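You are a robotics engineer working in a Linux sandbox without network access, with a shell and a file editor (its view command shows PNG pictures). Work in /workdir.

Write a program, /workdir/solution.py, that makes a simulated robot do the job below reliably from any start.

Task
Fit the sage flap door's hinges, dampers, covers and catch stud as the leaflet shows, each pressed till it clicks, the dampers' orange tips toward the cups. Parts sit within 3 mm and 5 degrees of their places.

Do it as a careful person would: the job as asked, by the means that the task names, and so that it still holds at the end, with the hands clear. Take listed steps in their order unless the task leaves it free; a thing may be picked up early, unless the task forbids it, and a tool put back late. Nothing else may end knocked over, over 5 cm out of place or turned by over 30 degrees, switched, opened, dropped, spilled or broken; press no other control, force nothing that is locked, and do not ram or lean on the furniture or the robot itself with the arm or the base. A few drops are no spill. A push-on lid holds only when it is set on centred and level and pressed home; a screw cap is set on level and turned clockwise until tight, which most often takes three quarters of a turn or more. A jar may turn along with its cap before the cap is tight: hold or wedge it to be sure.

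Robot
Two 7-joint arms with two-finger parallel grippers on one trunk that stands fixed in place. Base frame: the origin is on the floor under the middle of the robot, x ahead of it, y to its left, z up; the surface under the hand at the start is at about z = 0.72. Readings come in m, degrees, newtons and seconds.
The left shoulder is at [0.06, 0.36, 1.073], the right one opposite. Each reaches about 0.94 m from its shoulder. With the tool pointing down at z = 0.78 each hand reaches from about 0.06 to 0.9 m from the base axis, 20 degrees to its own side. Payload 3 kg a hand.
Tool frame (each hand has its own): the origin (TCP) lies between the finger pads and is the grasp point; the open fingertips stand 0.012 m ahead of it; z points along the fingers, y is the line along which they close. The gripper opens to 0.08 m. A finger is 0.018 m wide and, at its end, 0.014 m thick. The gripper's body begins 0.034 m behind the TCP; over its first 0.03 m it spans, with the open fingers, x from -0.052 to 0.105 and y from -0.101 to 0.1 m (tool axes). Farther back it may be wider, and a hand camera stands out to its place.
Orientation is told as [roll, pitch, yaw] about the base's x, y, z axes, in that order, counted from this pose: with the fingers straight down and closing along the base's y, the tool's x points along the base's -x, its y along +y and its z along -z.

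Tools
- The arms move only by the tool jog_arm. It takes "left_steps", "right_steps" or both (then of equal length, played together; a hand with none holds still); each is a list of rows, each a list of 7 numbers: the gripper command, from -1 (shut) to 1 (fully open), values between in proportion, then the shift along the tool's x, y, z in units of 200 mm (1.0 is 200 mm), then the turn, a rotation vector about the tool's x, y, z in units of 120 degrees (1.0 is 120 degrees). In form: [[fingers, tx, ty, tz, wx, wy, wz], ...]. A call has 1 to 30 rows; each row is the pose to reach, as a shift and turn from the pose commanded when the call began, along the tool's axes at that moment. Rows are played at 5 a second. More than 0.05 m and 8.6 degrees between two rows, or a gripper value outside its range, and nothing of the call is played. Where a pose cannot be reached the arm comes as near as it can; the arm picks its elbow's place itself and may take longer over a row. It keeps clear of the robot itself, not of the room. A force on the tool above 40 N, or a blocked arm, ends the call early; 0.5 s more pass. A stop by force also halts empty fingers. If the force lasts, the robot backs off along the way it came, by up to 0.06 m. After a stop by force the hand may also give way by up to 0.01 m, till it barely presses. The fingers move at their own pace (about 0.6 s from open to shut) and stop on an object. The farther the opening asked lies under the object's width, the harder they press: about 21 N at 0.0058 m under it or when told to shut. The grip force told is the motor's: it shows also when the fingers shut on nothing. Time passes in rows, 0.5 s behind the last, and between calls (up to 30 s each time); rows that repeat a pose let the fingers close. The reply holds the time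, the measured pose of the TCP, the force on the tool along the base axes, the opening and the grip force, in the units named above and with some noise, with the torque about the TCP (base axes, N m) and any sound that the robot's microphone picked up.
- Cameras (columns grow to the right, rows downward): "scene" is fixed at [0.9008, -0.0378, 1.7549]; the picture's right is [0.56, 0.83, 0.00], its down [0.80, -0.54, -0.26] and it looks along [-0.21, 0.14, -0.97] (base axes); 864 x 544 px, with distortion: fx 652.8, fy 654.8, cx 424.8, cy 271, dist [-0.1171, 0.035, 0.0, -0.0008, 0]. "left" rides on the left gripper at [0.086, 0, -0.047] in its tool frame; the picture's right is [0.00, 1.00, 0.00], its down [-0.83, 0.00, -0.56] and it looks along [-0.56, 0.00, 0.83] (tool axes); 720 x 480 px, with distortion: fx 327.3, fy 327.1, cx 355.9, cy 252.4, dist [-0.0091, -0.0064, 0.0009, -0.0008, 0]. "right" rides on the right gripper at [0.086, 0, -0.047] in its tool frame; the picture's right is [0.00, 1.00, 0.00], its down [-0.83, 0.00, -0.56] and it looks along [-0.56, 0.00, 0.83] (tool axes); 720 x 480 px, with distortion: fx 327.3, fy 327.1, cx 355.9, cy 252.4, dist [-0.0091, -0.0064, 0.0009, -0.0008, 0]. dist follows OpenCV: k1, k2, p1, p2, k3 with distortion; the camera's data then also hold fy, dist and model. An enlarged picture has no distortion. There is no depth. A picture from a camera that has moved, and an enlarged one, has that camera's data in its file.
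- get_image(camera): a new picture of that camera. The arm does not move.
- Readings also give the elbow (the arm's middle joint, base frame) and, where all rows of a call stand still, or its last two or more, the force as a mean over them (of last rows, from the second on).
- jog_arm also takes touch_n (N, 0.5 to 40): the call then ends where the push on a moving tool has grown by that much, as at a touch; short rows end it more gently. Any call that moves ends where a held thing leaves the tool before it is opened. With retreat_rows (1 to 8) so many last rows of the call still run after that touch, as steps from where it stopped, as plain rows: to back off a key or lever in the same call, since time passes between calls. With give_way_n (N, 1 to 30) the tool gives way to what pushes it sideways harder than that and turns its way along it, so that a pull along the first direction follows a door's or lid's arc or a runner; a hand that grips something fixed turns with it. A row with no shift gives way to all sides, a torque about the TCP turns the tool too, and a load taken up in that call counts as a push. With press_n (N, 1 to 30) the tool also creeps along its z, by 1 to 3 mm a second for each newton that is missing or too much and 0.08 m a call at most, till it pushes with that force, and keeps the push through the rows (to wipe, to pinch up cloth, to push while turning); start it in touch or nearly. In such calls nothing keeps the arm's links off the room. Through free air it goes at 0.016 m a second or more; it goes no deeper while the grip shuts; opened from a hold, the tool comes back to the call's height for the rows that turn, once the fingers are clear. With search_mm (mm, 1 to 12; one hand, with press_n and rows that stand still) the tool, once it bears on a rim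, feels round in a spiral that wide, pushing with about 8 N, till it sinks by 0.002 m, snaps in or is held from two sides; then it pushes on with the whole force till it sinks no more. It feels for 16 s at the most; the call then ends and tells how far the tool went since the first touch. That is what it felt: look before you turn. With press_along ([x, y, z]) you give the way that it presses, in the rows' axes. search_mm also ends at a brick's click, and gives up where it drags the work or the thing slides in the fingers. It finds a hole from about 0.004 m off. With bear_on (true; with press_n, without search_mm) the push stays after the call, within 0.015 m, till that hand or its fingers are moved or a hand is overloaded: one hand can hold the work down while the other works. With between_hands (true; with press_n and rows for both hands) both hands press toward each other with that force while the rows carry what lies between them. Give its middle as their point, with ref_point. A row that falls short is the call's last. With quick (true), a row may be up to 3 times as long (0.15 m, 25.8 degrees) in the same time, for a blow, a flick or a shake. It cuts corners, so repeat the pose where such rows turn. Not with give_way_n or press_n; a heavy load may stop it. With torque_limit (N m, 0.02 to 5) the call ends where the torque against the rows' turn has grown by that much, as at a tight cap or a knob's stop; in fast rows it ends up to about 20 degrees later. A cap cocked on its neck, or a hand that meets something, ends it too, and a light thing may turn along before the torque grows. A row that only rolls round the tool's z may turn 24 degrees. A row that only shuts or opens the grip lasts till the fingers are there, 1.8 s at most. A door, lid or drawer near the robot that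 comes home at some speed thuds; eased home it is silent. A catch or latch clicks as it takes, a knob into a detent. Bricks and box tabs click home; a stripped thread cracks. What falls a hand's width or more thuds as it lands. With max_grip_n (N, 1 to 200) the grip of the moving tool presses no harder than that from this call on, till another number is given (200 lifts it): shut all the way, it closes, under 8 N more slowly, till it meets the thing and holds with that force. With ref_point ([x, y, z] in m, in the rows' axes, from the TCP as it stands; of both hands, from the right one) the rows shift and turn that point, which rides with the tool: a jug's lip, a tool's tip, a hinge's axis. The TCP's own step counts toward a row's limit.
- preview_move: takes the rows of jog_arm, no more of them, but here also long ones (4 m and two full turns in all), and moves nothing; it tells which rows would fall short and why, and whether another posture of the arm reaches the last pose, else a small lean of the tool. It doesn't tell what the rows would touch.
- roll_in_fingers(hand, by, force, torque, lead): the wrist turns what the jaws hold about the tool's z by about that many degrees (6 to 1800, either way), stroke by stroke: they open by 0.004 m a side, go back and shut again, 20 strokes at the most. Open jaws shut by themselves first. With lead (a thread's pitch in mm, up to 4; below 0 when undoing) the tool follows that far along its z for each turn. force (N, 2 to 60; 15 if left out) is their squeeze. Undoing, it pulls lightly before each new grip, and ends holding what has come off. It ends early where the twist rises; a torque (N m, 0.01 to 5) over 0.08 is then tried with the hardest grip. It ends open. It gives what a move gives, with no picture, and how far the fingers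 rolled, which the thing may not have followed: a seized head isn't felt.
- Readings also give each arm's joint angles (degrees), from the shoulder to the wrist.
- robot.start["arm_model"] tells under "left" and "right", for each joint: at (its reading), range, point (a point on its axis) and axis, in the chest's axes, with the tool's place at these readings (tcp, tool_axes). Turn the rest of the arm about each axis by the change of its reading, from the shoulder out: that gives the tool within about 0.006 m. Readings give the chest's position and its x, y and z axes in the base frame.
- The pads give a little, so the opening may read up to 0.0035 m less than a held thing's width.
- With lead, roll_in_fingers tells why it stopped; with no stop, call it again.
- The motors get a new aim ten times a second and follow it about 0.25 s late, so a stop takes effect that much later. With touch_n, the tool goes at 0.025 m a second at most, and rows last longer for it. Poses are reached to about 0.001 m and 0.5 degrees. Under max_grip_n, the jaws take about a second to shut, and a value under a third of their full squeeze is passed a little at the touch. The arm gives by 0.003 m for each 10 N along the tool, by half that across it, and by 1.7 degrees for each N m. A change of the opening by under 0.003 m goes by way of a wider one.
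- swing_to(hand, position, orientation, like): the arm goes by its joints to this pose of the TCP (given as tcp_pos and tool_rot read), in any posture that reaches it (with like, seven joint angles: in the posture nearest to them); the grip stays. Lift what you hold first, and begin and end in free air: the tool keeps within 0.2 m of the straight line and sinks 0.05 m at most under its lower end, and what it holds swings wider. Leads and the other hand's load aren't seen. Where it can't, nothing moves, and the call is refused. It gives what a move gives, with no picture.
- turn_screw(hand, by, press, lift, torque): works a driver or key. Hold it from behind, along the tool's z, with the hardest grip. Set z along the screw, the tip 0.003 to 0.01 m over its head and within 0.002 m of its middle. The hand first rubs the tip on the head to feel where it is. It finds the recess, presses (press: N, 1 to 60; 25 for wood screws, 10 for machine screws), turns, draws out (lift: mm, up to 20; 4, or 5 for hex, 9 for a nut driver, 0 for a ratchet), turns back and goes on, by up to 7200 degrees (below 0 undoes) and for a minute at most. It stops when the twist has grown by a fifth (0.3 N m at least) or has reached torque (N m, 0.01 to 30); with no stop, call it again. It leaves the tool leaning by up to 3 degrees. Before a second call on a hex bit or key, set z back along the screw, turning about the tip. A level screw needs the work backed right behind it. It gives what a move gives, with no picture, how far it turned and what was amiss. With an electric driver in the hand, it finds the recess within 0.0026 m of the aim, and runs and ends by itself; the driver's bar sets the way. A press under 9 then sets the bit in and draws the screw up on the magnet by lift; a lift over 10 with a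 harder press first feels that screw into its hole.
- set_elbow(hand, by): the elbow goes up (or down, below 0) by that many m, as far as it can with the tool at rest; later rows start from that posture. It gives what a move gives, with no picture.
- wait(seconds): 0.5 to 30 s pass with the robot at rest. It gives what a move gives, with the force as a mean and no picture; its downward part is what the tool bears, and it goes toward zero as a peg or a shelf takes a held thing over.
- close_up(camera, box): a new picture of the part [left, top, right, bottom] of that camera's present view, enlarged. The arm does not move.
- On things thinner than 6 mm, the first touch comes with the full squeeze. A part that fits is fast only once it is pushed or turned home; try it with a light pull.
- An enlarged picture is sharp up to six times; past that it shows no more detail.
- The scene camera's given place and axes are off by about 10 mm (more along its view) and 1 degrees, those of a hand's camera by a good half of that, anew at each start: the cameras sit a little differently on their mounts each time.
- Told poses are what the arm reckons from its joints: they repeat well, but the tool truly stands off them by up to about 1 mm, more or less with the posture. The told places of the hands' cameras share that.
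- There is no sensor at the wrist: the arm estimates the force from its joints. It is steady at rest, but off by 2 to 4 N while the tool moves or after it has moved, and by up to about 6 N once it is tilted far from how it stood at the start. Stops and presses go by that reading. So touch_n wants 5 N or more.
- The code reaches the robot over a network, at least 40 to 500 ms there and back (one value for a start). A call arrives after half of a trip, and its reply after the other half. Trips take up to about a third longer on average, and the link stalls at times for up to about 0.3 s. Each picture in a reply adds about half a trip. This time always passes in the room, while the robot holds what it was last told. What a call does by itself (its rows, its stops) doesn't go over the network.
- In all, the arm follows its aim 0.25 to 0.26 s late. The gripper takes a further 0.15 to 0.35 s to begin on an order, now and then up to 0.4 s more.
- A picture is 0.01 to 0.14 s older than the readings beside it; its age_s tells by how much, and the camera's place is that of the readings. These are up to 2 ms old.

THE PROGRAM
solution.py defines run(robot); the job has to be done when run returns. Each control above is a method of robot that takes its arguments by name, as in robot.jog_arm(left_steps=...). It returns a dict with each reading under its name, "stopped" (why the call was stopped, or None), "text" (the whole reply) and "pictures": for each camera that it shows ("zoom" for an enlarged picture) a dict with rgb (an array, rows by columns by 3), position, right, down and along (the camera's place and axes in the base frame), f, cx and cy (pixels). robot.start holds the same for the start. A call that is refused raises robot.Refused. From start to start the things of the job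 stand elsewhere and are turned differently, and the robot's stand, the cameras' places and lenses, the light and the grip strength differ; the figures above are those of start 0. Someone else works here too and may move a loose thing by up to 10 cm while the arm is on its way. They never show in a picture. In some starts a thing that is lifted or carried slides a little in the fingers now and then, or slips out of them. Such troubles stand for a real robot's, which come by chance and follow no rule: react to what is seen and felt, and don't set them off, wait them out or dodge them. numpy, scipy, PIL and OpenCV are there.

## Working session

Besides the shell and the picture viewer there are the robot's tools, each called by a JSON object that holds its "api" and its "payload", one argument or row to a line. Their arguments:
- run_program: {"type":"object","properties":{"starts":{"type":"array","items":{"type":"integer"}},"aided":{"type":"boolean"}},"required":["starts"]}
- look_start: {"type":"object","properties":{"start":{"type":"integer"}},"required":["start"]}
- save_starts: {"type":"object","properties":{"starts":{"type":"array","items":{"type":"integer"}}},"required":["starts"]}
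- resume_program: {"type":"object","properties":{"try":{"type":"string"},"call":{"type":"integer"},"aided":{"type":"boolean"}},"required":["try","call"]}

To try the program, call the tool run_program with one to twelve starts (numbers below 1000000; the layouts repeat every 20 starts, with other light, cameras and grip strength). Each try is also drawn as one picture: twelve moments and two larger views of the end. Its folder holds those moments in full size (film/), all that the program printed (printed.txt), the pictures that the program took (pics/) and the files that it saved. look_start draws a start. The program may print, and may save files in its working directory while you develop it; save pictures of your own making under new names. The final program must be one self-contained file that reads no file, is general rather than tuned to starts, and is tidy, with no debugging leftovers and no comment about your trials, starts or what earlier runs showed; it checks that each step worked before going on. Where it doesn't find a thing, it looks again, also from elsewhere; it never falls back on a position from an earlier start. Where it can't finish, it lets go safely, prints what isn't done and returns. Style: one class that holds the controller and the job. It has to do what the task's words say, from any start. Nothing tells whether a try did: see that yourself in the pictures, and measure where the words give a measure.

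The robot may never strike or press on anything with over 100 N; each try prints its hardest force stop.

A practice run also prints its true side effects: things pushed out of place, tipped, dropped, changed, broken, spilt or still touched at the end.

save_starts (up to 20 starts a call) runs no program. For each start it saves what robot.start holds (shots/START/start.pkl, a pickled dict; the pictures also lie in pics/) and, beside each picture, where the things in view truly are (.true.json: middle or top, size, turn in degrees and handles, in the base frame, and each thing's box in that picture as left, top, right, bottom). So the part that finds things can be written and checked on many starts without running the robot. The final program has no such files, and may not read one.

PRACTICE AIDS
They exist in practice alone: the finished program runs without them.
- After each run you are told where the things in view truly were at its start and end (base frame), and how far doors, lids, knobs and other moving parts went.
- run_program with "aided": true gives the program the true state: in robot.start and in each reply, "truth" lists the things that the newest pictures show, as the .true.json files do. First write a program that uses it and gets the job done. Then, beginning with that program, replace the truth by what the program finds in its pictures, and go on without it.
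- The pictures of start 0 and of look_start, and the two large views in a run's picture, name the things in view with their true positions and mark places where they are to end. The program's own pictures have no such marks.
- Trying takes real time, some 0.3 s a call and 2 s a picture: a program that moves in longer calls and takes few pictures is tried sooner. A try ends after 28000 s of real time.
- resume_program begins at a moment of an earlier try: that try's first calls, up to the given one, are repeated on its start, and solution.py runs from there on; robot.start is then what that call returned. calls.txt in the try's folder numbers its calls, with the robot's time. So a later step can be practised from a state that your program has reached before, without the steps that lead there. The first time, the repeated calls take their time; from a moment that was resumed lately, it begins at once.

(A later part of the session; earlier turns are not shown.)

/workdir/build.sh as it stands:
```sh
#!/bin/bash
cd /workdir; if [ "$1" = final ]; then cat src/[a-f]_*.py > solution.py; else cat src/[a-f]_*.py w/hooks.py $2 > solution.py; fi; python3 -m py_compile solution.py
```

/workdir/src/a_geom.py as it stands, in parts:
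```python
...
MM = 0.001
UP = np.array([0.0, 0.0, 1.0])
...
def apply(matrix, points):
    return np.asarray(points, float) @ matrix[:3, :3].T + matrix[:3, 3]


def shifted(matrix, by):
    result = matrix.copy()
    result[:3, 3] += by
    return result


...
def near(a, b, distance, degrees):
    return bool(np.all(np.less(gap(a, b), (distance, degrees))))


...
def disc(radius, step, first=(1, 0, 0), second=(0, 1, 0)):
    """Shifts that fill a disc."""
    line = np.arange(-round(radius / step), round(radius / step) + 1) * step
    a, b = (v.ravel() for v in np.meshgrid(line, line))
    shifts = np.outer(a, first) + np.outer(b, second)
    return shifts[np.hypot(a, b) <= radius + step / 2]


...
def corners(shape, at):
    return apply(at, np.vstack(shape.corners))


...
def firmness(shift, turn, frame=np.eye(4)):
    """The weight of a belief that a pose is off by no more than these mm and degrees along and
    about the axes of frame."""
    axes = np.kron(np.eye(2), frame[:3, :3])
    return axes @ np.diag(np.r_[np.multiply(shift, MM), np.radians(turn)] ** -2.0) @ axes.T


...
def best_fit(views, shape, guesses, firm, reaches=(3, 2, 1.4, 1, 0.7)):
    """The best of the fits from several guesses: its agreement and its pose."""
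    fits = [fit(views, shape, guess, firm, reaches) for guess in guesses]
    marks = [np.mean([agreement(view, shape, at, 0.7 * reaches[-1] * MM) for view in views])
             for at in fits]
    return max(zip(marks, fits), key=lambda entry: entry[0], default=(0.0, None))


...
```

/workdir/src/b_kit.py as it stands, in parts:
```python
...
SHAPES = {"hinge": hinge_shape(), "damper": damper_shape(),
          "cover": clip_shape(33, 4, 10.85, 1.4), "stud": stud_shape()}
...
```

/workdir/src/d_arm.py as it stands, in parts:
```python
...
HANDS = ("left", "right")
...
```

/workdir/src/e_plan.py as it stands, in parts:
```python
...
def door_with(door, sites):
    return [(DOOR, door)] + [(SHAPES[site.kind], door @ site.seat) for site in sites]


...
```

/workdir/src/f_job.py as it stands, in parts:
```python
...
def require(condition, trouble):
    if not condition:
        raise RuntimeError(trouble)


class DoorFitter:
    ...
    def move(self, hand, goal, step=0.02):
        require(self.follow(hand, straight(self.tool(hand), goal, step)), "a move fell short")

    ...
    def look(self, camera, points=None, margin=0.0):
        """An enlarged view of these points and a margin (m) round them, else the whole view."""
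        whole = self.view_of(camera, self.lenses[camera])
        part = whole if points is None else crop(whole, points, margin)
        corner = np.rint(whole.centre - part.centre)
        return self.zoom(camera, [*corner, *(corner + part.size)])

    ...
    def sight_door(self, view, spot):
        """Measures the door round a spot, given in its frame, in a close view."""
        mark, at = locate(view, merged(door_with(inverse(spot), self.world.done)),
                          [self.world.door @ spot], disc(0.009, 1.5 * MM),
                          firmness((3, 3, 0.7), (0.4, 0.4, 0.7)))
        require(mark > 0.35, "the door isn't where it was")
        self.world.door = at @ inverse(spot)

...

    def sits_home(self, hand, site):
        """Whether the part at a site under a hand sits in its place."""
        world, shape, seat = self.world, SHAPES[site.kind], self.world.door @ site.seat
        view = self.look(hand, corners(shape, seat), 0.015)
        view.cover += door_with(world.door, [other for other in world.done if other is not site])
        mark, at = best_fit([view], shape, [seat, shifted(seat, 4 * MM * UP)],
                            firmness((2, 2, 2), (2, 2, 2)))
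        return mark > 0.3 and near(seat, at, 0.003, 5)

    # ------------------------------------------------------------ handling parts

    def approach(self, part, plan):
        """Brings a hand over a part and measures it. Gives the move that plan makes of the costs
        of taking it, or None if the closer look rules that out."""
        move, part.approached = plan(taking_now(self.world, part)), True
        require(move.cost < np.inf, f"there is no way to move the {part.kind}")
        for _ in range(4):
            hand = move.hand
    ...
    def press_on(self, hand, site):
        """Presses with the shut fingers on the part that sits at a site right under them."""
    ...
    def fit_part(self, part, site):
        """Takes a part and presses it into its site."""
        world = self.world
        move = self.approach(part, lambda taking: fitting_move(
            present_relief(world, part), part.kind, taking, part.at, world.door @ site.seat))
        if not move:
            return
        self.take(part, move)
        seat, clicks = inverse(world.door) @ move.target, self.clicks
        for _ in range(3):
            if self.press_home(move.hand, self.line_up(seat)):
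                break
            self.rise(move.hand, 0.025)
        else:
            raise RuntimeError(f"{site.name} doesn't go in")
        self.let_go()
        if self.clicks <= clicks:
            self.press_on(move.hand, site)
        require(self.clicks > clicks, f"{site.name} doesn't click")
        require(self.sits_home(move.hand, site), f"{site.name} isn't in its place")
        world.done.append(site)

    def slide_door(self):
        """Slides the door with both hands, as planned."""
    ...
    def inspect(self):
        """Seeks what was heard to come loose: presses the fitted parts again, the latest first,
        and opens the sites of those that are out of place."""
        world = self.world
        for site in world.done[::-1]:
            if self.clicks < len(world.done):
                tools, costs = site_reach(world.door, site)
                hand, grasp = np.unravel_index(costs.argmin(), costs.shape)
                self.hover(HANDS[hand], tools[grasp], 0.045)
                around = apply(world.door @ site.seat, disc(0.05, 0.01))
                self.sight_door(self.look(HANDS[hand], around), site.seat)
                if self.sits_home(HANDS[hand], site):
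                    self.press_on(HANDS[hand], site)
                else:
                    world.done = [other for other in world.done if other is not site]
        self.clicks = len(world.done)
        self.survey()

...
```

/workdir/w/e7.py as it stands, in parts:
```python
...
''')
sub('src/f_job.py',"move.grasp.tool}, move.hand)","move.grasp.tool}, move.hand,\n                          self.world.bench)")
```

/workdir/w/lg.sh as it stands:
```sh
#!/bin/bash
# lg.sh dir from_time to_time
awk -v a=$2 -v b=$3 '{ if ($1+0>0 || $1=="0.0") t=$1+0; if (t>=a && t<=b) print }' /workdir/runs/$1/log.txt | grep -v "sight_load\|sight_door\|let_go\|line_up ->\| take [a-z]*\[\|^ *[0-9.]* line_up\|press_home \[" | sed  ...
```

```bash
cd /workdir; sed -n 204,324p runs/030_start190/log.txt | sed 's/  */ /g' | cut -c1-210
```

```text
 378.7 fit_part cover[364.7 -41.7 732.2 | -0.5 5.4 -37.8] cover 2
 378.7 approach cover[364.7 -41.7 732.2 | -0.5 5.4 -37.8] 
 385.3 sight_part right cover[364.7 -41.7 732.2 | -0.5 5.4 -37.8]
 385.3 fit o075_cover 0.76 [364.7 -41.6 731.2 | -0.7 2.7 -37.0]
 385.3 fit o076_cover 0.76 [364.7 -41.6 731.2 | -0.7 2.7 -37.0]
 385.3 approach -> right cost -0.1 grasp [0.0 0.0 5.0 | 0.0 0.0 90.0] open 36
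 385.3 take cover[364.7 -41.6 731.2 | -0.7 2.7 -37.0] right cost -0.1 grasp [0.0 0.0 5.0 | 0.0 0.0 90.0] open 36
 389.4 play right 9 {'touch_n': 8} left [-0.4 -0.1 0.6] 0.1deg z 736.8 F [0.6, 0.1, 1.0] w 0.0367
 391.0 play right 3 {} left [0. 0. 0.] 0.0deg z 736.8 F [0.67, 0.16, 0.99] w 0.0235
 392.3 line_up [115.0 125.2 23.3 | 0.0 0.0 180.0]
 396.9 sight_load [[ 0.55156144 -0.1070342 0.76517186]
 [ 0.55705271 -0.1128
 396.9 fit o077_cover 0.72 [585.1 -96.1 800.9 | -0.3 -1.4 -46.5]
 396.9 fit o078_cover 0.72 [585.3 -96.1 802.1 | 4.5 -0.7 -46.8]
 396.9 held [0.1 0.1 5.3 | 179.7 1.3 -90.0]
 396.9 sight_door . [115.0 125.2 23.3 | 0.0 0.0 180.0]
 396.9 fit o079_site 0.64 [585.3 -97.2 765.1 | -0.0 0.0 -46.7]
 396.9 fit o080_site 0.67 [584.8 -97.7 765.1 | 0.4 -0.1 -46.8]
 400.3 sight_load [[ 0.551038 -0.10746152 0.76510539]
 [ 0.55652202 -0.1132
 400.3 fit o081_cover 0.69 [584.7 -96.8 787.9 | 3.2 -0.7 -46.6]
 400.3 fit o082_cover 0.69 [584.7 -96.8 787.9 | 3.3 -0.7 -46.6]
 400.3 held [0.3 0.1 4.3 | -177.3 1.8 -89.8]
 400.3 sight_door . [115.0 125.2 23.3 | 0.0 0.0 180.0]
 400.3 fit o083_site 0.70 [584.6 -97.4 765.1 | 0.4 -0.2 -46.9]
 400.3 fit o084_site 0.70 [584.6 -97.4 765.1 | 0.4 -0.2 -46.9]
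 402.8 line_up -> [585.1 -97.2 769.4 | 178.4 -2.2 -136.7]
 402.8 press_home right [585.1 -97.2 769.4 | 178.4 -2.2 -136.7]
 404.6 play right 5 {'touch_n': 7} left [ 0.6 -0.3 3.6] 0.4deg z 771.0 F [0.2, -0.6, 1.3] w 0.0235 heard: snap stopped in row 5 (right hand): the force on the tool changed
 405.4 press_home -> True
 405.4 let_go
 408.6 sits_home right cover 2
 408.6 fit o085_cover 0.58 [582.0 -93.9 766.9 | 0.3 0.2 131.7]
 408.6 sits_home -> False
 408.6 ## Setback: cover 2 isn't in its place.
 408.6 recover
 408.6 back_off right
 412.2 survey
 420.0 unwind right [250.0 -720.0 1050.0 | 180.0 0.0 135.0]
 420.9 parked left [-23, -29, -37, 145, -20, 60, -1] [-0.0472, 0.368, 1.3811]
 420.9 parked right [-23, -29, -37, 145, -20, 60, -1] [-0.0469, -0.3689, 1.381]
 420.9 fit o086_site 0.65 [751.7 -93.5 741.9 | 0.4 -0.5 132.6]
 420.9 seen cover[546.6 -156.7 730.8 | -1.0 -4.1 -108.5] 0.75
 420.9 seen stud[455.8 -129.8 728.9 | -0.8 0.0 0.0] 0.64
 420.9 seen cover[581.1 -95.3 767.0 | -0.3 0.0 131.1] 0.56
 420.9 study cover[581.1 -95.3 767.0 | -0.3 0.0 131.1]
 443.1 fit o088_cover 0.59 [581.3 -95.3 766.6 | -3.4 -1.7 131.3]
 443.1 study -> True
 443.1 parts o089_survey 6s door [751.8 -93.5 740.8 | 0.0 0.0 132.6] clutter 8 loose 3
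 443.1 fit_part cover[547.3 -156.7 731.0 | -0.1 -0.0 -108.1] cover 1
 443.1 approach cover[547.3 -156.7 731.0 | -0.1 -0.0 -108.1] 
 453.7 sight_part right cover[547.3 -156.7 731.0 | -0.1 -0.0 -108.1]
 453.7 fit o090_cover 0.77 [547.7 -156.6 731.0 | -0.5 0.1 -107.7]
 453.7 fit o091_cover 0.77 [547.7 -156.6 731.0 | -0.5 0.1 -107.7]
 453.7 approach -> right cost 2.3 grasp [0.0 0.0 11.4 | 0.0 -20.0 90.0] open 36
 453.7 take cover[547.7 -156.6 731.0 | -0.5 0.1 -107.7] right cost 2.3 grasp [0.0 0.0 11.4 | 0.0 -20.0 90.0] open 36
 457.8 play right 9 {'touch_n': 8} left [ 0.3 -0. 0.5] 0.2deg z 742.9 F [0.8, -0.7, 1.6] w 0.0367
 459.4 play right 3 {} left [ 0.1 -0.2 0. ] 0.0deg z 742.9 F [0.69, -0.39, 1.13] w 0.0235
 460.8 line_up [-115.0 125.2 23.3 | 0.0 0.0 180.0]
 465.9 sight_load [[ 0.703087 -0.27281994 0.7641 ]
 [ 0.70850159 -0.2787
 465.9 fit o092_cover 0.80 [737.2 -263.5 799.5 | -0.2 -0.1 -47.6]
 465.9 fit o093_cover 0.80 [737.1 -263.6 799.5 | -0.2 -0.1 -47.6]
 465.9 held [5.3 0.1 10.3 | 159.8 0.2 -89.9]
 465.9 sight_door . [-115.0 125.2 23.3 | 0.0 0.0 180.0]
 465.9 fit o094_site 0.61 [738.1 -262.7 764.9 | -0.1 0.1 -47.2]
 465.9 fit o095_site 0.60 [738.2 -262.6 764.9 | -0.1 0.1 -47.2]
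 469.5 sight_load [[ 0.7037958 -0.27269752 0.76501565]
 [ 0.70923447 -0.2785
 469.5 fit o096_cover 0.80 [736.8 -263.2 787.1 | -0.2 0.5 -46.8]
 469.5 fit o097_cover 0.79 [737.1 -263.0 787.1 | -0.2 0.5 -46.9]
 469.5 held [5.3 0.1 10.3 | 159.7 0.2 -89.8]
 469.5 sight_door . [-115.0 125.2 23.3 | 0.0 0.0 180.0]
 469.5 fit o098_site 0.61 [737.4 -262.9 764.6 | 0.1 0.2 -47.2]
 469.5 fit o099_site 0.61 [737.4 -262.8 764.5 | 0.1 0.2 -47.2]
 472.1 line_up -> [738.5 -262.0 776.1 | 179.6 20.4 -137.0]
 472.1 press_home right [738.5 -262.0 776.1 | 179.6 20.4 -137.0]
 474.0 play right 5 {'touch_n': 7} left [ 0.3 -0.2 2.9] 0.3deg z 777.0 F [1.5, -0.3, 0.5] w 0.0235 heard: snap stopped in row 5 (right hand): the force on the tool changed
 474.8 press_home -> True
 474.8 let_go
 477.8 sits_home right cover 1
 477.8 fit o100_cover 0.74 [738.0 -262.3 765.0 | -0.2 -0.1 132.7]
 477.8 sits_home -> True
 477.8 fit_part cover[581.3 -95.3 766.6 | -3.4 -1.7 131.3] cover 2
 477.8 approach cover[581.3 -95.3 766.6 | -3.4 -1.7 131.3] 
 486.4 unwind right [250.0 -720.0 1050.0 | 180.0 0.0 135.0]
 487.2 parked right [-22, -29, -38, 145, -20, 60, -1] [-0.0491, -0.3701, 1.381]
 498.9 sight_part left cover[581.3 -95.3 766.6 | -3.4 -1.7 131.3]
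 498.9 fit o101_cover 0.78 [580.2 -95.3 765.3 | -3.1 -1.3 131.7]
 498.9 fit o102_cover 0.78 [580.2 -95.2 765.4 | -3.0 -1.2 132.2]
 498.9 approach -> left cost 5.0 grasp [0.0 0.0 5.0 | 0.0 0.0 90.0] open 36
 498.9 take cover[580.2 -95.3 765.3 | -3.1 -1.3 131.7] left cost 5.0 grasp [0.0 0.0 5.0 | 0.0 0.0 90.0] open 36
 503.1 play left 9 {'touch_n': 8} left [-0.6 -0.3 -0.1] 0.3deg z 770.2 F [-2.1, -0.9, 0.0] w 0.0367
 504.7 play left 3 {} left [ 0.1 -0.1 0.1] 0.1deg z 770.3 F [-2.01, -0.56, -0.52] w 0.0238
 506.2 play left 4 {} left [ 0.1 -0.3 0. ] 0.1deg z 795.3 F [-0.5, 0.1, -0.5] w 0.0238 heard: pop
 506.2 line_up [115.0 125.2 23.3 | 0.0 0.0 0.0]
 509.2 sight_load [[ 0.6154786 -0.08411319 0.76533536]
 [ 0.61004366 -0.0782
 509.2 fit o103_cover 0.72 [581.6 -93.2 800.1 | -1.1 0.2 132.6]
 509.2 fit o104_cover 0.79 [582.3 -92.6 799.8 | 2.2 0.0 132.5]
 509.2 held [2.5 0.1 5.4 | -177.8 -0.4 -89.7]
 509.2 sight_door . [115.0 125.2 23.3 | 0.0 0.0 0.0]
 509.2 fit o105_site 0.67 [581.9 -93.6 765.4 | -0.0 -0.2 132.6]
 509.2 fit o106_site 0.67 [581.9 -93.6 765.4 | -0.0 -0.2 132.6]
 513.4 sight_load [[ 0.61626917 -0.0837202 0.76530693]
 [ 0.61085756 -0.0778
 513.4 fit o107_cover 0.80 [582.1 -93.6 786.9 | 0.2 0.0 132.6]
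 513.4 fit o108_cover 0.80 [581.9 -93.7 786.7 | 0.4 0.0 132.6]
 513.4 held [2.7 0.1 5.2 | -177.8 -0.7 -89.8]
 513.4 sight_door . [115.0 125.2 23.3 | 0.0 0.0 0.0]
 513.4 fit o109_site 0.72 [582.1 -93.5 765.1 | -0.0 -0.2 132.5]
 513.4 fit o110_site 0.72 [582.1 -93.5 765.1 | -0.0 -0.2 132.5]
 515.7 line_up -> [579.9 -95.4 770.3 | -179.1 -2.2 42.8]
 515.7 press_home left [579.9 -95.4 770.3 | -179.1 -2.2 42.8]
 517.6 play left 5 {'touch_n': 7} left [-0.4 -0.4 2.1] 0.4deg z 770.4 F [-1.9, -0.2, 1.6] w 0.0235 heard: snap stopped in row 5 (left hand): the force on the tool changed 
 518.4 press_home -> True
 518.4 let_go
 521.4 sits_home left cover 2
 521.4 fit o111_cover 0.81 [581.0 -94.7 764.7 | 0.3 0.1 132.8]
 521.4 sits_home -> True
 521.4 fit_part stud[456.5 -130.4 728.9 | -0.3 -0.2 -0.0] stud
```

```bash
cd /workdir; cat w/show.py; python3 w/show.py 030_start190 81 85; grep -n "" runs/030_start190/calls.txt | awk '$0 ~ /40[0-9]\.[0-9]/' | cut -c1-200 | head -20
```

```text
import sys,cv2,glob,numpy as np
d=sys.argv[1]; ims=[]; k=min(3,len(sys.argv)-2); W=1500//max(k,2); H=int(W*.75)
for n in sys.argv[2:]:
    f=glob.glob('/workdir/runs/%s/o%03d_*.jpg'%(d,int(n)))[0]; im=cv2.imread(f); s=min(W/im.shape[1],H/im.shape[0]); im=cv2.resize(im,None,fx=s,fy=s,interpolation=cv2.INTER_AREA); cv2.putText(im,n,(4,18),0,0.6,(0,0,255),2); ims.append(im)
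H=max(i.shape[0] for i in ims); ims=[np.pad(i,((0,H-i.shape[0]),(0,W-i.shape[1]),(0,0))) for i in ims]; ims+=[0*ims[0]]*(-len(ims)%k)
cv2.imwrite('/workdir/w/a.png',np.vstack([np.hstack(ims[i:i+k]) for i in range(0,len(ims),k)]))
214:214 400.3 s jog_arm
215:215 400.4 s close_up
216:216 402.8 s jog_arm
217:217 404.6 s jog_arm
218:218 405.4 s jog_arm
219:219 407.0 s jog_arm
220:220 408.6 s jog_arm
221:221 408.7 s close_up
```

View /workdir/w/a.png

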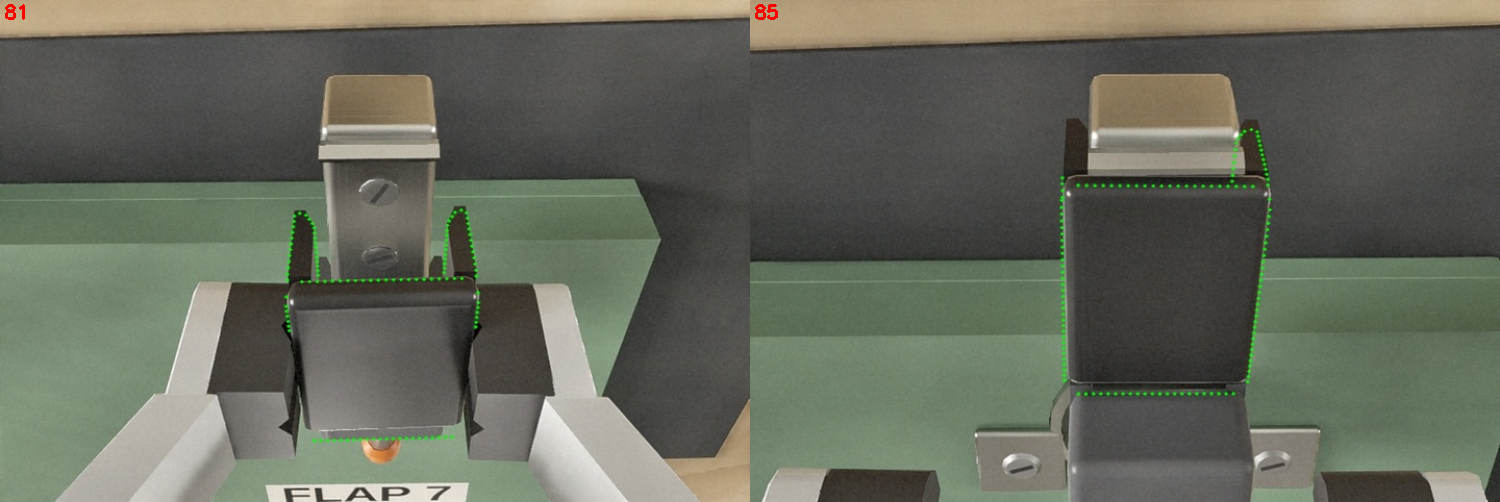

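```bash
cd /workdir; python3 - <<'E'
import sys; sys.path.insert(0,'w'); from ed import *
cut('src/f_job.py','    def sits_home(self','    # ------------------------------------------------------------ handling parts',
'''    def confirm(self, hand, site):
        """Tells whether the part at a done site under a hand sits in its place, also on a door
        that has slid a little. If it doesn't, the site is open again."""
        world, shape = self.world, SHAPES[site.kind]
        others = [other for other in world.done if other is not site]
        for slid in (False, True):
            if slid:
                around = apply(world.door @ site.seat, disc(0.05, 0.01))
                with contextlib.suppress(RuntimeError):
                    self.sight_door(self.look(hand, around), site.seat)
            seat = world.door @ site.seat
            view = self.look(hand, corners(shape, seat), 0.015)
            view.cover += door_with(world.door, others)
            mark, at = best_fit([view], shape, [seat, shifted(seat, 4 * MM * UP)],
                                firmness((2, 2, 2), (2, 2, 2)))
            if mark > 0.3 and near(seat, at, 0.003, 5):
                return True
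        world.done = others
        return False

''')
sub('src/f_job.py',
'''        require(self.sits_home(move.hand, site), f"{site.name} isn't in its place")
        world.done.append(site)
''','''        world.done.append(site)
        require(self.confirm(move.hand, site), f"{site.name} isn't in its place")
''',
'''                around = apply(world.door @ site.seat, disc(0.05, 0.01))
                self.sight_door(self.look(HANDS[hand], around), site.seat)
                if self.sits_home(HANDS[hand], site):
                    self.press_on(HANDS[hand], site)
                else:
                    world.done = [other for other in world.done if other is not site]
''','''                if self.confirm(HANDS[hand], site):
                    self.press_on(HANDS[hand], site)
''')
E
grep -n "sits_home" w/*.py src/*.py; cat w/x4.py; for r in 196 205 193; do grep -n "##" runs/030_start$r/log.txt; done
```

```text
w/e5.py:66:        require(self.sits_home(move.hand, site), f"{site.name} isn't in its place")
w/e5.py:81:                if self.sits_home(HANDS[hand], site):
def drop_parts(f,robot,kinds,rng):
    w=f.world
    for kind in kinds:
        try:
            ps=[p for p in w.loose if p.kind==kind and not hasattr(p,'junk')]
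            if not ps: continue
            p=min(ps,key=lambda p:taking_now(w,p).min()); lift=lambda tk: best_move(present_relief(w,p),p.kind,tk,p.at,[p.at])
            m=f.approach(p,lift); f.take(p,m); h=m.hand
            for k in range(50):
                site=[s for s in SITES if s.kind==kind][rng.integers(1 if kind=='stud' else 2)]
                a=rng.uniform(0.15,1); spot=(1-a)*p.at[:3,3]+a*(w.door@site.seat)[:3,3]; spot[2]=rng.uniform(0.79,0.82)
                o=spot-SHOULDERS[h]; T=tool_pose(spot,np.degrees(np.arctan2(o[1],o[0]))-SIDE[h]*rng.uniform(-40,120))@pose(roll=rng.uniform(-10,10),pitch=rng.uniform(-20,20))
                if depth_in(w.bench,spot)>0.08 and strain(h,T)<1.5 and all(norm((q.at[:3,3]-spot)[:2])>0.05 for q in w.loose): break
            f.travel(h,T); f.load=None; f.openings[h]=0.05
            d=unit(np.r_[(w.door[:3,3]-spot)[:2],0])*rng.uniform(0,0.08)
            f.play({h:[shifted(T,d*k/4) for k in range(1,5)]}); f.rise(h,0.04)
            w.loose.append(SimpleNamespace(kind=kind,at=pose([*(spot+d*.8)[:2],0.755]),junk=1,set_aside=True,approached=True))
        except RuntimeError as e: print('prep',e); f.recover(); f.survey()
    w.failures.clear()
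def run(robot):
    t=time.time(); f=DoorFitter(robot); f.troubles=(RuntimeError,robot.Refused); w=f.world
    try:
        f.calibrate(); f.survey()
        rng=np.random.default_rng(int(abs(robot.start['left_tcp_pos'][0])*1e4+abs(robot.start['right_tcp_pos'][1])*1e4))
        drop_parts(f,robot,['hinge','cover','cover','damper','stud'],rng)
        f.survey(); n=0
        show=lambda: ' '.join('%s%d'%(p.kind[0],tilt_of(p.at)) for p in w.loose)
        print('dropped',show())
        for k in range(10):
            ps=[p for p in w.loose if min(fitting_move(present_relief(w,p),p.kind,taking_now(w,p),p.at,w.door@x.seat).cost for x in open_sites(w,p.kind))==np.inf and not p.set_aside]
            if not ps: break
            ps.sort(key=lambda p:(taking_now(w,p).min()==np.inf,sum(norm(t[:2,3]-p.at[:2,3])<0.03 for h,t in w.failures)))
            p=ps[0]; print('%.0f try %s%d'%(f.readings['time_s'],p.kind[0],tilt_of(p.at)),end=' ')
            try:
                if taking_now(w,p).min()<np.inf: f.set_aside(p)
                else: print('drag',end=' '); f.drag(p)
            except f.troubles as e: print('!',e,end=' '); f.recover(); f.survey()
            print('->',show())
    except Exception: print(traceback.format_exc()[-900:])
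    print('sim %.0fs real %.0fs cpu %.0fs'%(f.readings['time_s'],time.time()-t,time.process_time()))
122: 425.9 ## Setback: the hinge slipped out of the fingers.
332: 745.5 ## Setback: the cover isn't gripped.
418: 859.0 ## All parts are fitted.
419: 859.0 ## clicks 7 real 833s cpu 148s
177: 477.1 ## Setback: the damper isn't where it was seen.
240: 594.0 ## Setback: the fingers met something at the damper.
422: 865.0 ## All parts are fitted.
423: 865.0 ## clicks 7 real 843s cpu 146s
79: 304.1 ## Setback: the hinge slipped out of the fingers.
366: 709.5 ## All parts are fitted.
367: 709.5 ## clicks 7 real 663s cpu 107s
```

```bash
cd /workdir; w/lg.sh 030_start196 700 790 170; echo; w/lg.sh 030_start205 455 660 170
```

```text
 [0.7013339 0.10868259 
 702.9 fit o093_cover 0.76 [734.3 113.9 800.3 | 1.3 -0.5 -65.0]
 702.9 fit o094_cover 0.76 [734.3 113.9 800.3 | 1.4 -0.6 -65.0]
 702.9 held [-0.1 0.3 5.9 | -178.6 0.4 89.8]
 702.9 fit o095_site 0.56 [733.8 114.7 764.6 | -0.1 -0.1 -64.7]
 702.9 fit o096_site 0.56 [733.8 114.7 764.6 | -0.1 -0.1 -64.7]
 [0.70147434 0.10825505 
 707.0 fit o097_cover 0.71 [734.3 114.7 786.8 | -0.6 -0.0 -64.9]
 707.0 fit o098_cover 0.71 [734.3 114.7 786.8 | -0.6 -0.0 -64.9]
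 707.0 held [0.0 0.3 6.0 | -179.0 0.5 89.7]
 707.0 fit o099_site 0.62 [733.7 115.0 765.0 | -0.1 -0.1 -64.5]
 707.0 fit o100_site 0.62 [733.8 115.0 765.0 | -0.1 -0.1 -64.5]
 709.8 press_home left [733.6 115.2 770.9 | -179.6 1.1 25.1]
 711.9 play left 5 {'touch_n': 7} left [ 0.2 -0. 2.3] 0.4deg z 771.2 F [-2.0, 1.3, 0.4] w 0.0238 heard: snap TOUCH
 712.9 press_home -> True
 716.4 sits_home left cover 1
 716.4 fit o101_cover 0.76 [733.2 115.5 765.5 | 0.2 -0.0 -64.6]
 716.4 sits_home -> True
 716.4 fit_part cover[778.7 -295.1 731.1 | -2.3 -1.0 -64.8] cover 2
 716.4 approach cover[778.7 -295.1 731.1 | -2.3 -1.0 -64.8] 
 727.4 unwind left [250.0 720.0 1050.0 | -180.0 0.0 -135.0]
 728.9 parked left [-23, -29, -37, 146, -20, 60, -1] [-0.0471, 0.3669, 1.381]
 739.2 sight_part right cover[778.7 -295.1 731.1 | -2.3 -1.0 -64.8]
 739.2 fit o102_cover 0.80 [778.3 -295.5 731.2 | -0.4 -0.3 -65.1]
 739.2 fit o103_cover 0.80 [778.3 -295.5 731.2 | -0.4 -0.3 -65.1]
 739.2 approach -> right cost 1.0 grasp [0.0 0.0 7.9 | 0.0 -20.0 90.0] open 36
 743.7 play right 9 {'touch_n': 8} left [-0. 0.1 -0.5] 0.2deg z 738.6 F [1.3, 1.8, 0.6] w 0.036
 745.5 play right 3 {} left [ 0.1 -0.1 0.2] 0.1deg z 738.8 F [1.56, 1.25, 0.39] w 0.0
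 745.5 ## Setback: the cover isn't gripped.
 745.5 recover
 745.5 back_off right
 749.2 survey
 759.4 unwind right [250.0 -720.0 1050.0 | 180.0 0.0 135.0]
 760.6 parked left [-24, -29, -36, 145, -20, 60, -1] [-0.0451, 0.3681, 1.3819]
 760.6 parked right [-23, -29, -37, 145, -19, 60, -2] [-0.046, -0.3691, 1.3819]
 760.6 fit o104_site 0.66 [668.3 -41.9 741.4 | -0.1 -0.1 -64.9]
 760.6 seen stud[646.9 -135.3 749.8 | -0.9 0.7 -0.1] 0.70
 760.6 seen cover[831.1 -358.9 731.6 | -0.2 -0.7 130.6] 0.56
 760.6 study cover[831.1 -358.9 731.6 | -0.2 -0.7 130.6]
 783.9 fit o106_cover 0.71 [830.6 -359.8 731.1 | -0.1 -0.1 130.5]
 783.9 study -> True
 783.9 parts o107_survey 5s door [668.3 -41.8 740.8 | 0.0 0.0 -64.9] clutter 4 loose 2
 783.9 fit_part cover[830.6 -359.8 731.1 | -0.1 -0.1 130.5] cover 2
 783.9 approach cover[830.6 -359.8 731.1 | -0.1 -0.1 130.5] 

 455.5 sits_home right hinge 2
 455.5 fit o058_hinge 0.60 [802.5 -177.3 741.0 | 0.4 -0.1 -75.5]
 455.5 sits_home -> True
 455.5 fit_part damper[504.5 -1.8 729.0 | -0.8 -0.2 149.9] damper 1
 455.5 approach damper[504.5 -1.8 729.0 | -0.8 -0.2 149.9] 
 465.9 unwind right [250.0 -720.0 1050.0 | 180.0 0.0 135.0]
 467.0 parked right [-23, -29, -37, 145, -20, 60, -1] [-0.047, -0.3682, 1.381]
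 477.1 sight_part left damper[504.5 -1.8 729.0 | -0.8 -0.2 149.9]
 477.1 fit o059_damper 0.05 [504.6 -1.7 728.9 | -0.9 -0.2 149.9]
 477.1 fit o060_damper 0.07 [501.5 -9.4 729.0 | -0.9 -0.2 143.9]
 477.1 ## Setback: the damper isn't where it was seen.
 477.1 recover
 477.1 back_off left
 481.3 survey
 489.9 unwind left [250.0 720.0 1050.0 | -180.0 0.0 -135.0]
 491.1 parked left [-23, -29, -37, 145, -20, 60, -1] [-0.0481, 0.368, 1.381]
 491.1 parked right [-23, -29, -37, 145, -20, 60, -1] [-0.047, -0.3692, 1.3822]
 491.1 fit o061_site 0.64 [706.7 -83.6 741.9 | -0.0 0.7 -75.7]
 491.1 seen cover[430.7 -3.9 731.8 | 0.9 0.6 -148.3] 0.63
 491.1 seen damper[465.3 -85.8 729.6 | 0.2 0.3 149.0] 0.56
 491.1 study damper[465.3 -85.8 729.6 | 0.2 0.3 149.0]
 512.3 fit o063_damper 0.65 [465.9 -86.7 728.3 | -0.2 -0.1 149.2]
 512.3 study -> True
 512.3 seen damper[349.2 62.3 729.6 | 0.5 0.2 70.9] 0.56
 512.3 seen cover[586.4 -181.0 729.6 | 0.7 0.3 44.1] 0.53
 512.3 seen stud[426.2 238.5 728.5 | 0.8 -0.3 -0.5] 0.51
 512.3 parts o064_survey 8s door [706.7 -83.7 740.8 | 0.0 0.0 -75.7] clutter 9 loose 5
 512.3 fit_part damper[465.9 -86.7 728.3 | -0.2 -0.1 149.2] damper 1
 512.3 approach damper[465.9 -86.7 728.3 | -0.2 -0.1 149.2] 
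 524.8 unwind right [250.0 -720.0 1050.0 | 180.0 0.0 135.0]
 526.7 parked right [-23, -29, -37, 145, -20, 60, -1] [-0.048, -0.3688, 1.3811]
 537.7 sight_part left damper[465.9 -86.7 728.3 | -0.2 -0.1 149.2]
 537.7 fit o065_damper 0.75 [466.4 -86.7 728.8 | -0.2 -0.0 149.0]
 537.7 fit o066_damper 0.75 [466.3 -86.8 728.7 | -0.1 0.1 149.1]
 537.7 approach -> left cost 0.6 grasp [0.0 0.0 11.4 | 0.0 -10.0 90.0] open 36
 542.2 play left 9 {'touch_n': 8} left [-0.6 -0.3 -0.1] 0.3deg z 740.1 F [0.1, -1.5, -1.6] w 0.0368
 543.9 play left 3 {} left [ 0. -0.1 0. ] 0.5deg z 740.1 F [0.49, -1.27, -0.83] w 0.0238
 [0.73380266 0.05014225 
 552.2 fit o067_damper 0.70 [766.3 51.0 798.8 | -0.3 0.1 -76.2]
 552.2 fit o068_damper 0.70 [766.5 51.1 798.7 | -0.2 0.1 -76.2]
 552.2 held [2.7 0.4 10.7 | 169.9 -0.2 -89.7]
 552.2 fit o069_site 0.62 [766.6 51.1 764.5 | 0.1 0.0 -76.0]
 552.2 fit o070_site 0.63 [766.6 51.1 764.5 | 0.1 -0.0 -76.0]
 [0.7336089 0.05112712 
 555.6 fit o071_damper 0.73 [766.6 49.5 787.0 | 0.0 -0.0 -76.2]
 555.6 fit o072_damper 0.73 [766.7 49.5 787.0 | 0.2 0.0 -76.2]
 555.6 held [2.8 0.3 10.6 | 169.8 -0.1 -89.6]
 555.6 fit o073_site 0.63 [766.5 50.9 764.6 | 0.2 0.0 -76.0]
 555.6 fit o074_site 0.63 [766.5 50.9 764.6 | 0.2 0.0 -76.0]
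 557.8 press_home left [767.4 50.8 775.6 | -179.8 10.3 -165.6]
 560.0 play left 5 {'touch_n': 7} left [-0.3 -0. 2.7] 0.3deg z 776.3 F [0.8, -1.4, 1.5] w 0.0238 heard: snap TOUCH
 560.9 press_home -> True
 564.1 sits_home left damper 1
 564.1 fit o075_damper 0.71 [766.9 51.1 764.9 | -0.5 0.5 -76.0]
 564.1 sits_home -> True
 564.1 set_aside damper[349.6 61.3 729.1 | -0.5 0.0 70.3]
 564.1 approach damper[349.6 61.3 729.1 | -0.5 0.0 70.3] 
 576.2 unwind left [250.0 720.0 1050.0 | -180.0 0.0 -135.0]
 577.5 parked left [-23, -29, -37, 145, -20, 60, -1] [-0.0471, 0.368, 1.3819]
 588.3 sight_part right damper[349.6 61.3 729.1 | -0.5 0.0 70.3]
 588.3 fit o076_damper 0.68 [349.5 60.7 728.7 | -1.0 0.2 70.3]
 588.3 fit o077_damper 0.68 [349.5 60.7 728.7 | -1.0 0.3 70.1]
 588.3 approach -> right cost 5.8 grasp [0.0 -6.0 15.9 | 0.0 20.0 0.0] open 51
 594.0 play right 9 {'touch_n': 8} left [-0.6 -0.4 3.8] 0.3deg z 748.4 F [-0.8, -0.8, -1.2] w 0.0508 TOUCH
 594.0 ## Setback: the fingers met something at the damper.
 594.0 recover
 594.0 back_off right
 597.4 survey
 608.5 unwind right [250.0 -720.0 1050.0 | 180.0 0.0 135.0]
 609.5 parked left [-23, -29, -37, 145, -20, 60, -2] [-0.0471, 0.369, 1.3822]
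 609.5 parked right [-23, -29, -37, 145, -19, 60, -2] [-0.046, -0.3679, 1.382]
 609.5 fit o078_site 0.65 [706.8 -83.6 741.9 | -0.1 0.5 -75.7]
 609.5 seen cover[430.4 -3.9 730.5 | 3.0 0.2 -148.1] 0.64
 609.5 seen damper[349.2 62.3 729.7 | 0.2 0.1 70.7] 0.57
 609.5 study damper[349.2 62.3 729.7 | 0.2 0.1 70.7]
 629.9 fit o080_damper 0.63 [349.8 61.3 729.0 | -0.4 -0.1 70.4]
 629.9 study -> True
 629.9 seen cover[586.7 -180.6 731.8 | -0.2 0.6 44.2] 0.54
 629.9 seen stud[426.2 238.5 728.5 | 0.8 -0.2 -0.4] 0.50
 629.9 parts o081_survey 8s door [706.7 -83.7 740.8 | 0.0 0.0 -75.7] clutter 8 loose 4
 629.9 set_aside damper[349.8 61.3 729.0 | -0.4 -0.1 70.4]
 629.9 approach damper[349.8 61.3 729.0 | -0.4 -0.1 70.4] 
 639.7 sight_part left damper[349.8 61.3 729.0 | -0.4 -0.1 70.4]
 639.7 fit o082_damper 0.72 [350.1 60.9 728.6 | -0.6 -0.2 70.9]
 639.7 fit o083_damper 0.72 [350.1 60.9 728.6 | -0.6 -0.2 70.9]
 639.7 approach -> left cost 5.8 grasp [0.0 -6.0 15.9 | 0.0 -20.0 180.0] open 51
 646.5 play left 9 {'touch_n': 8} left [-0.5 -1.6 2. ] 0.4deg z 746.5 F [-0.3, -1.8, 0.2] w 0.0508 TOUCH
 648.1 play left 3 {} left [ 0.5 -0.1 0.2] 0.4deg z 746.7 F [0.97, -3.63, -0.34] w 0.0382
 649.5 put_down [617.4 48.4 749.5 | 0.0 0.0 14.3]
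 650.7 play left 3 {} left [-0.3 -0.7 0.1] 0.0deg z 795.5 F [0.5, -0.4, -1.6] w 0.0382
 653.4 fit o084_damper 0.69 [618.9 49.0 776.8 | -0.4 1.3 15.1]
 653.4 fit o085_damper 0.69 [618.4 48.9 776.6 | -0.5 1.9 15.1]
 653.4 held [7.5 -5.5 16.4 | 179.2 18.8 -0.8]
 656.9 play left 5 {'touch_n': 6} left [0.9 0.8 2.6] 0.3deg z 768.0 F [1.0, -1.0, -1.0] w 0.0382 TOUCH
```

```bash
cd /workdir; ./build.sh dev w/x4.py
```

```text
(no output)
```

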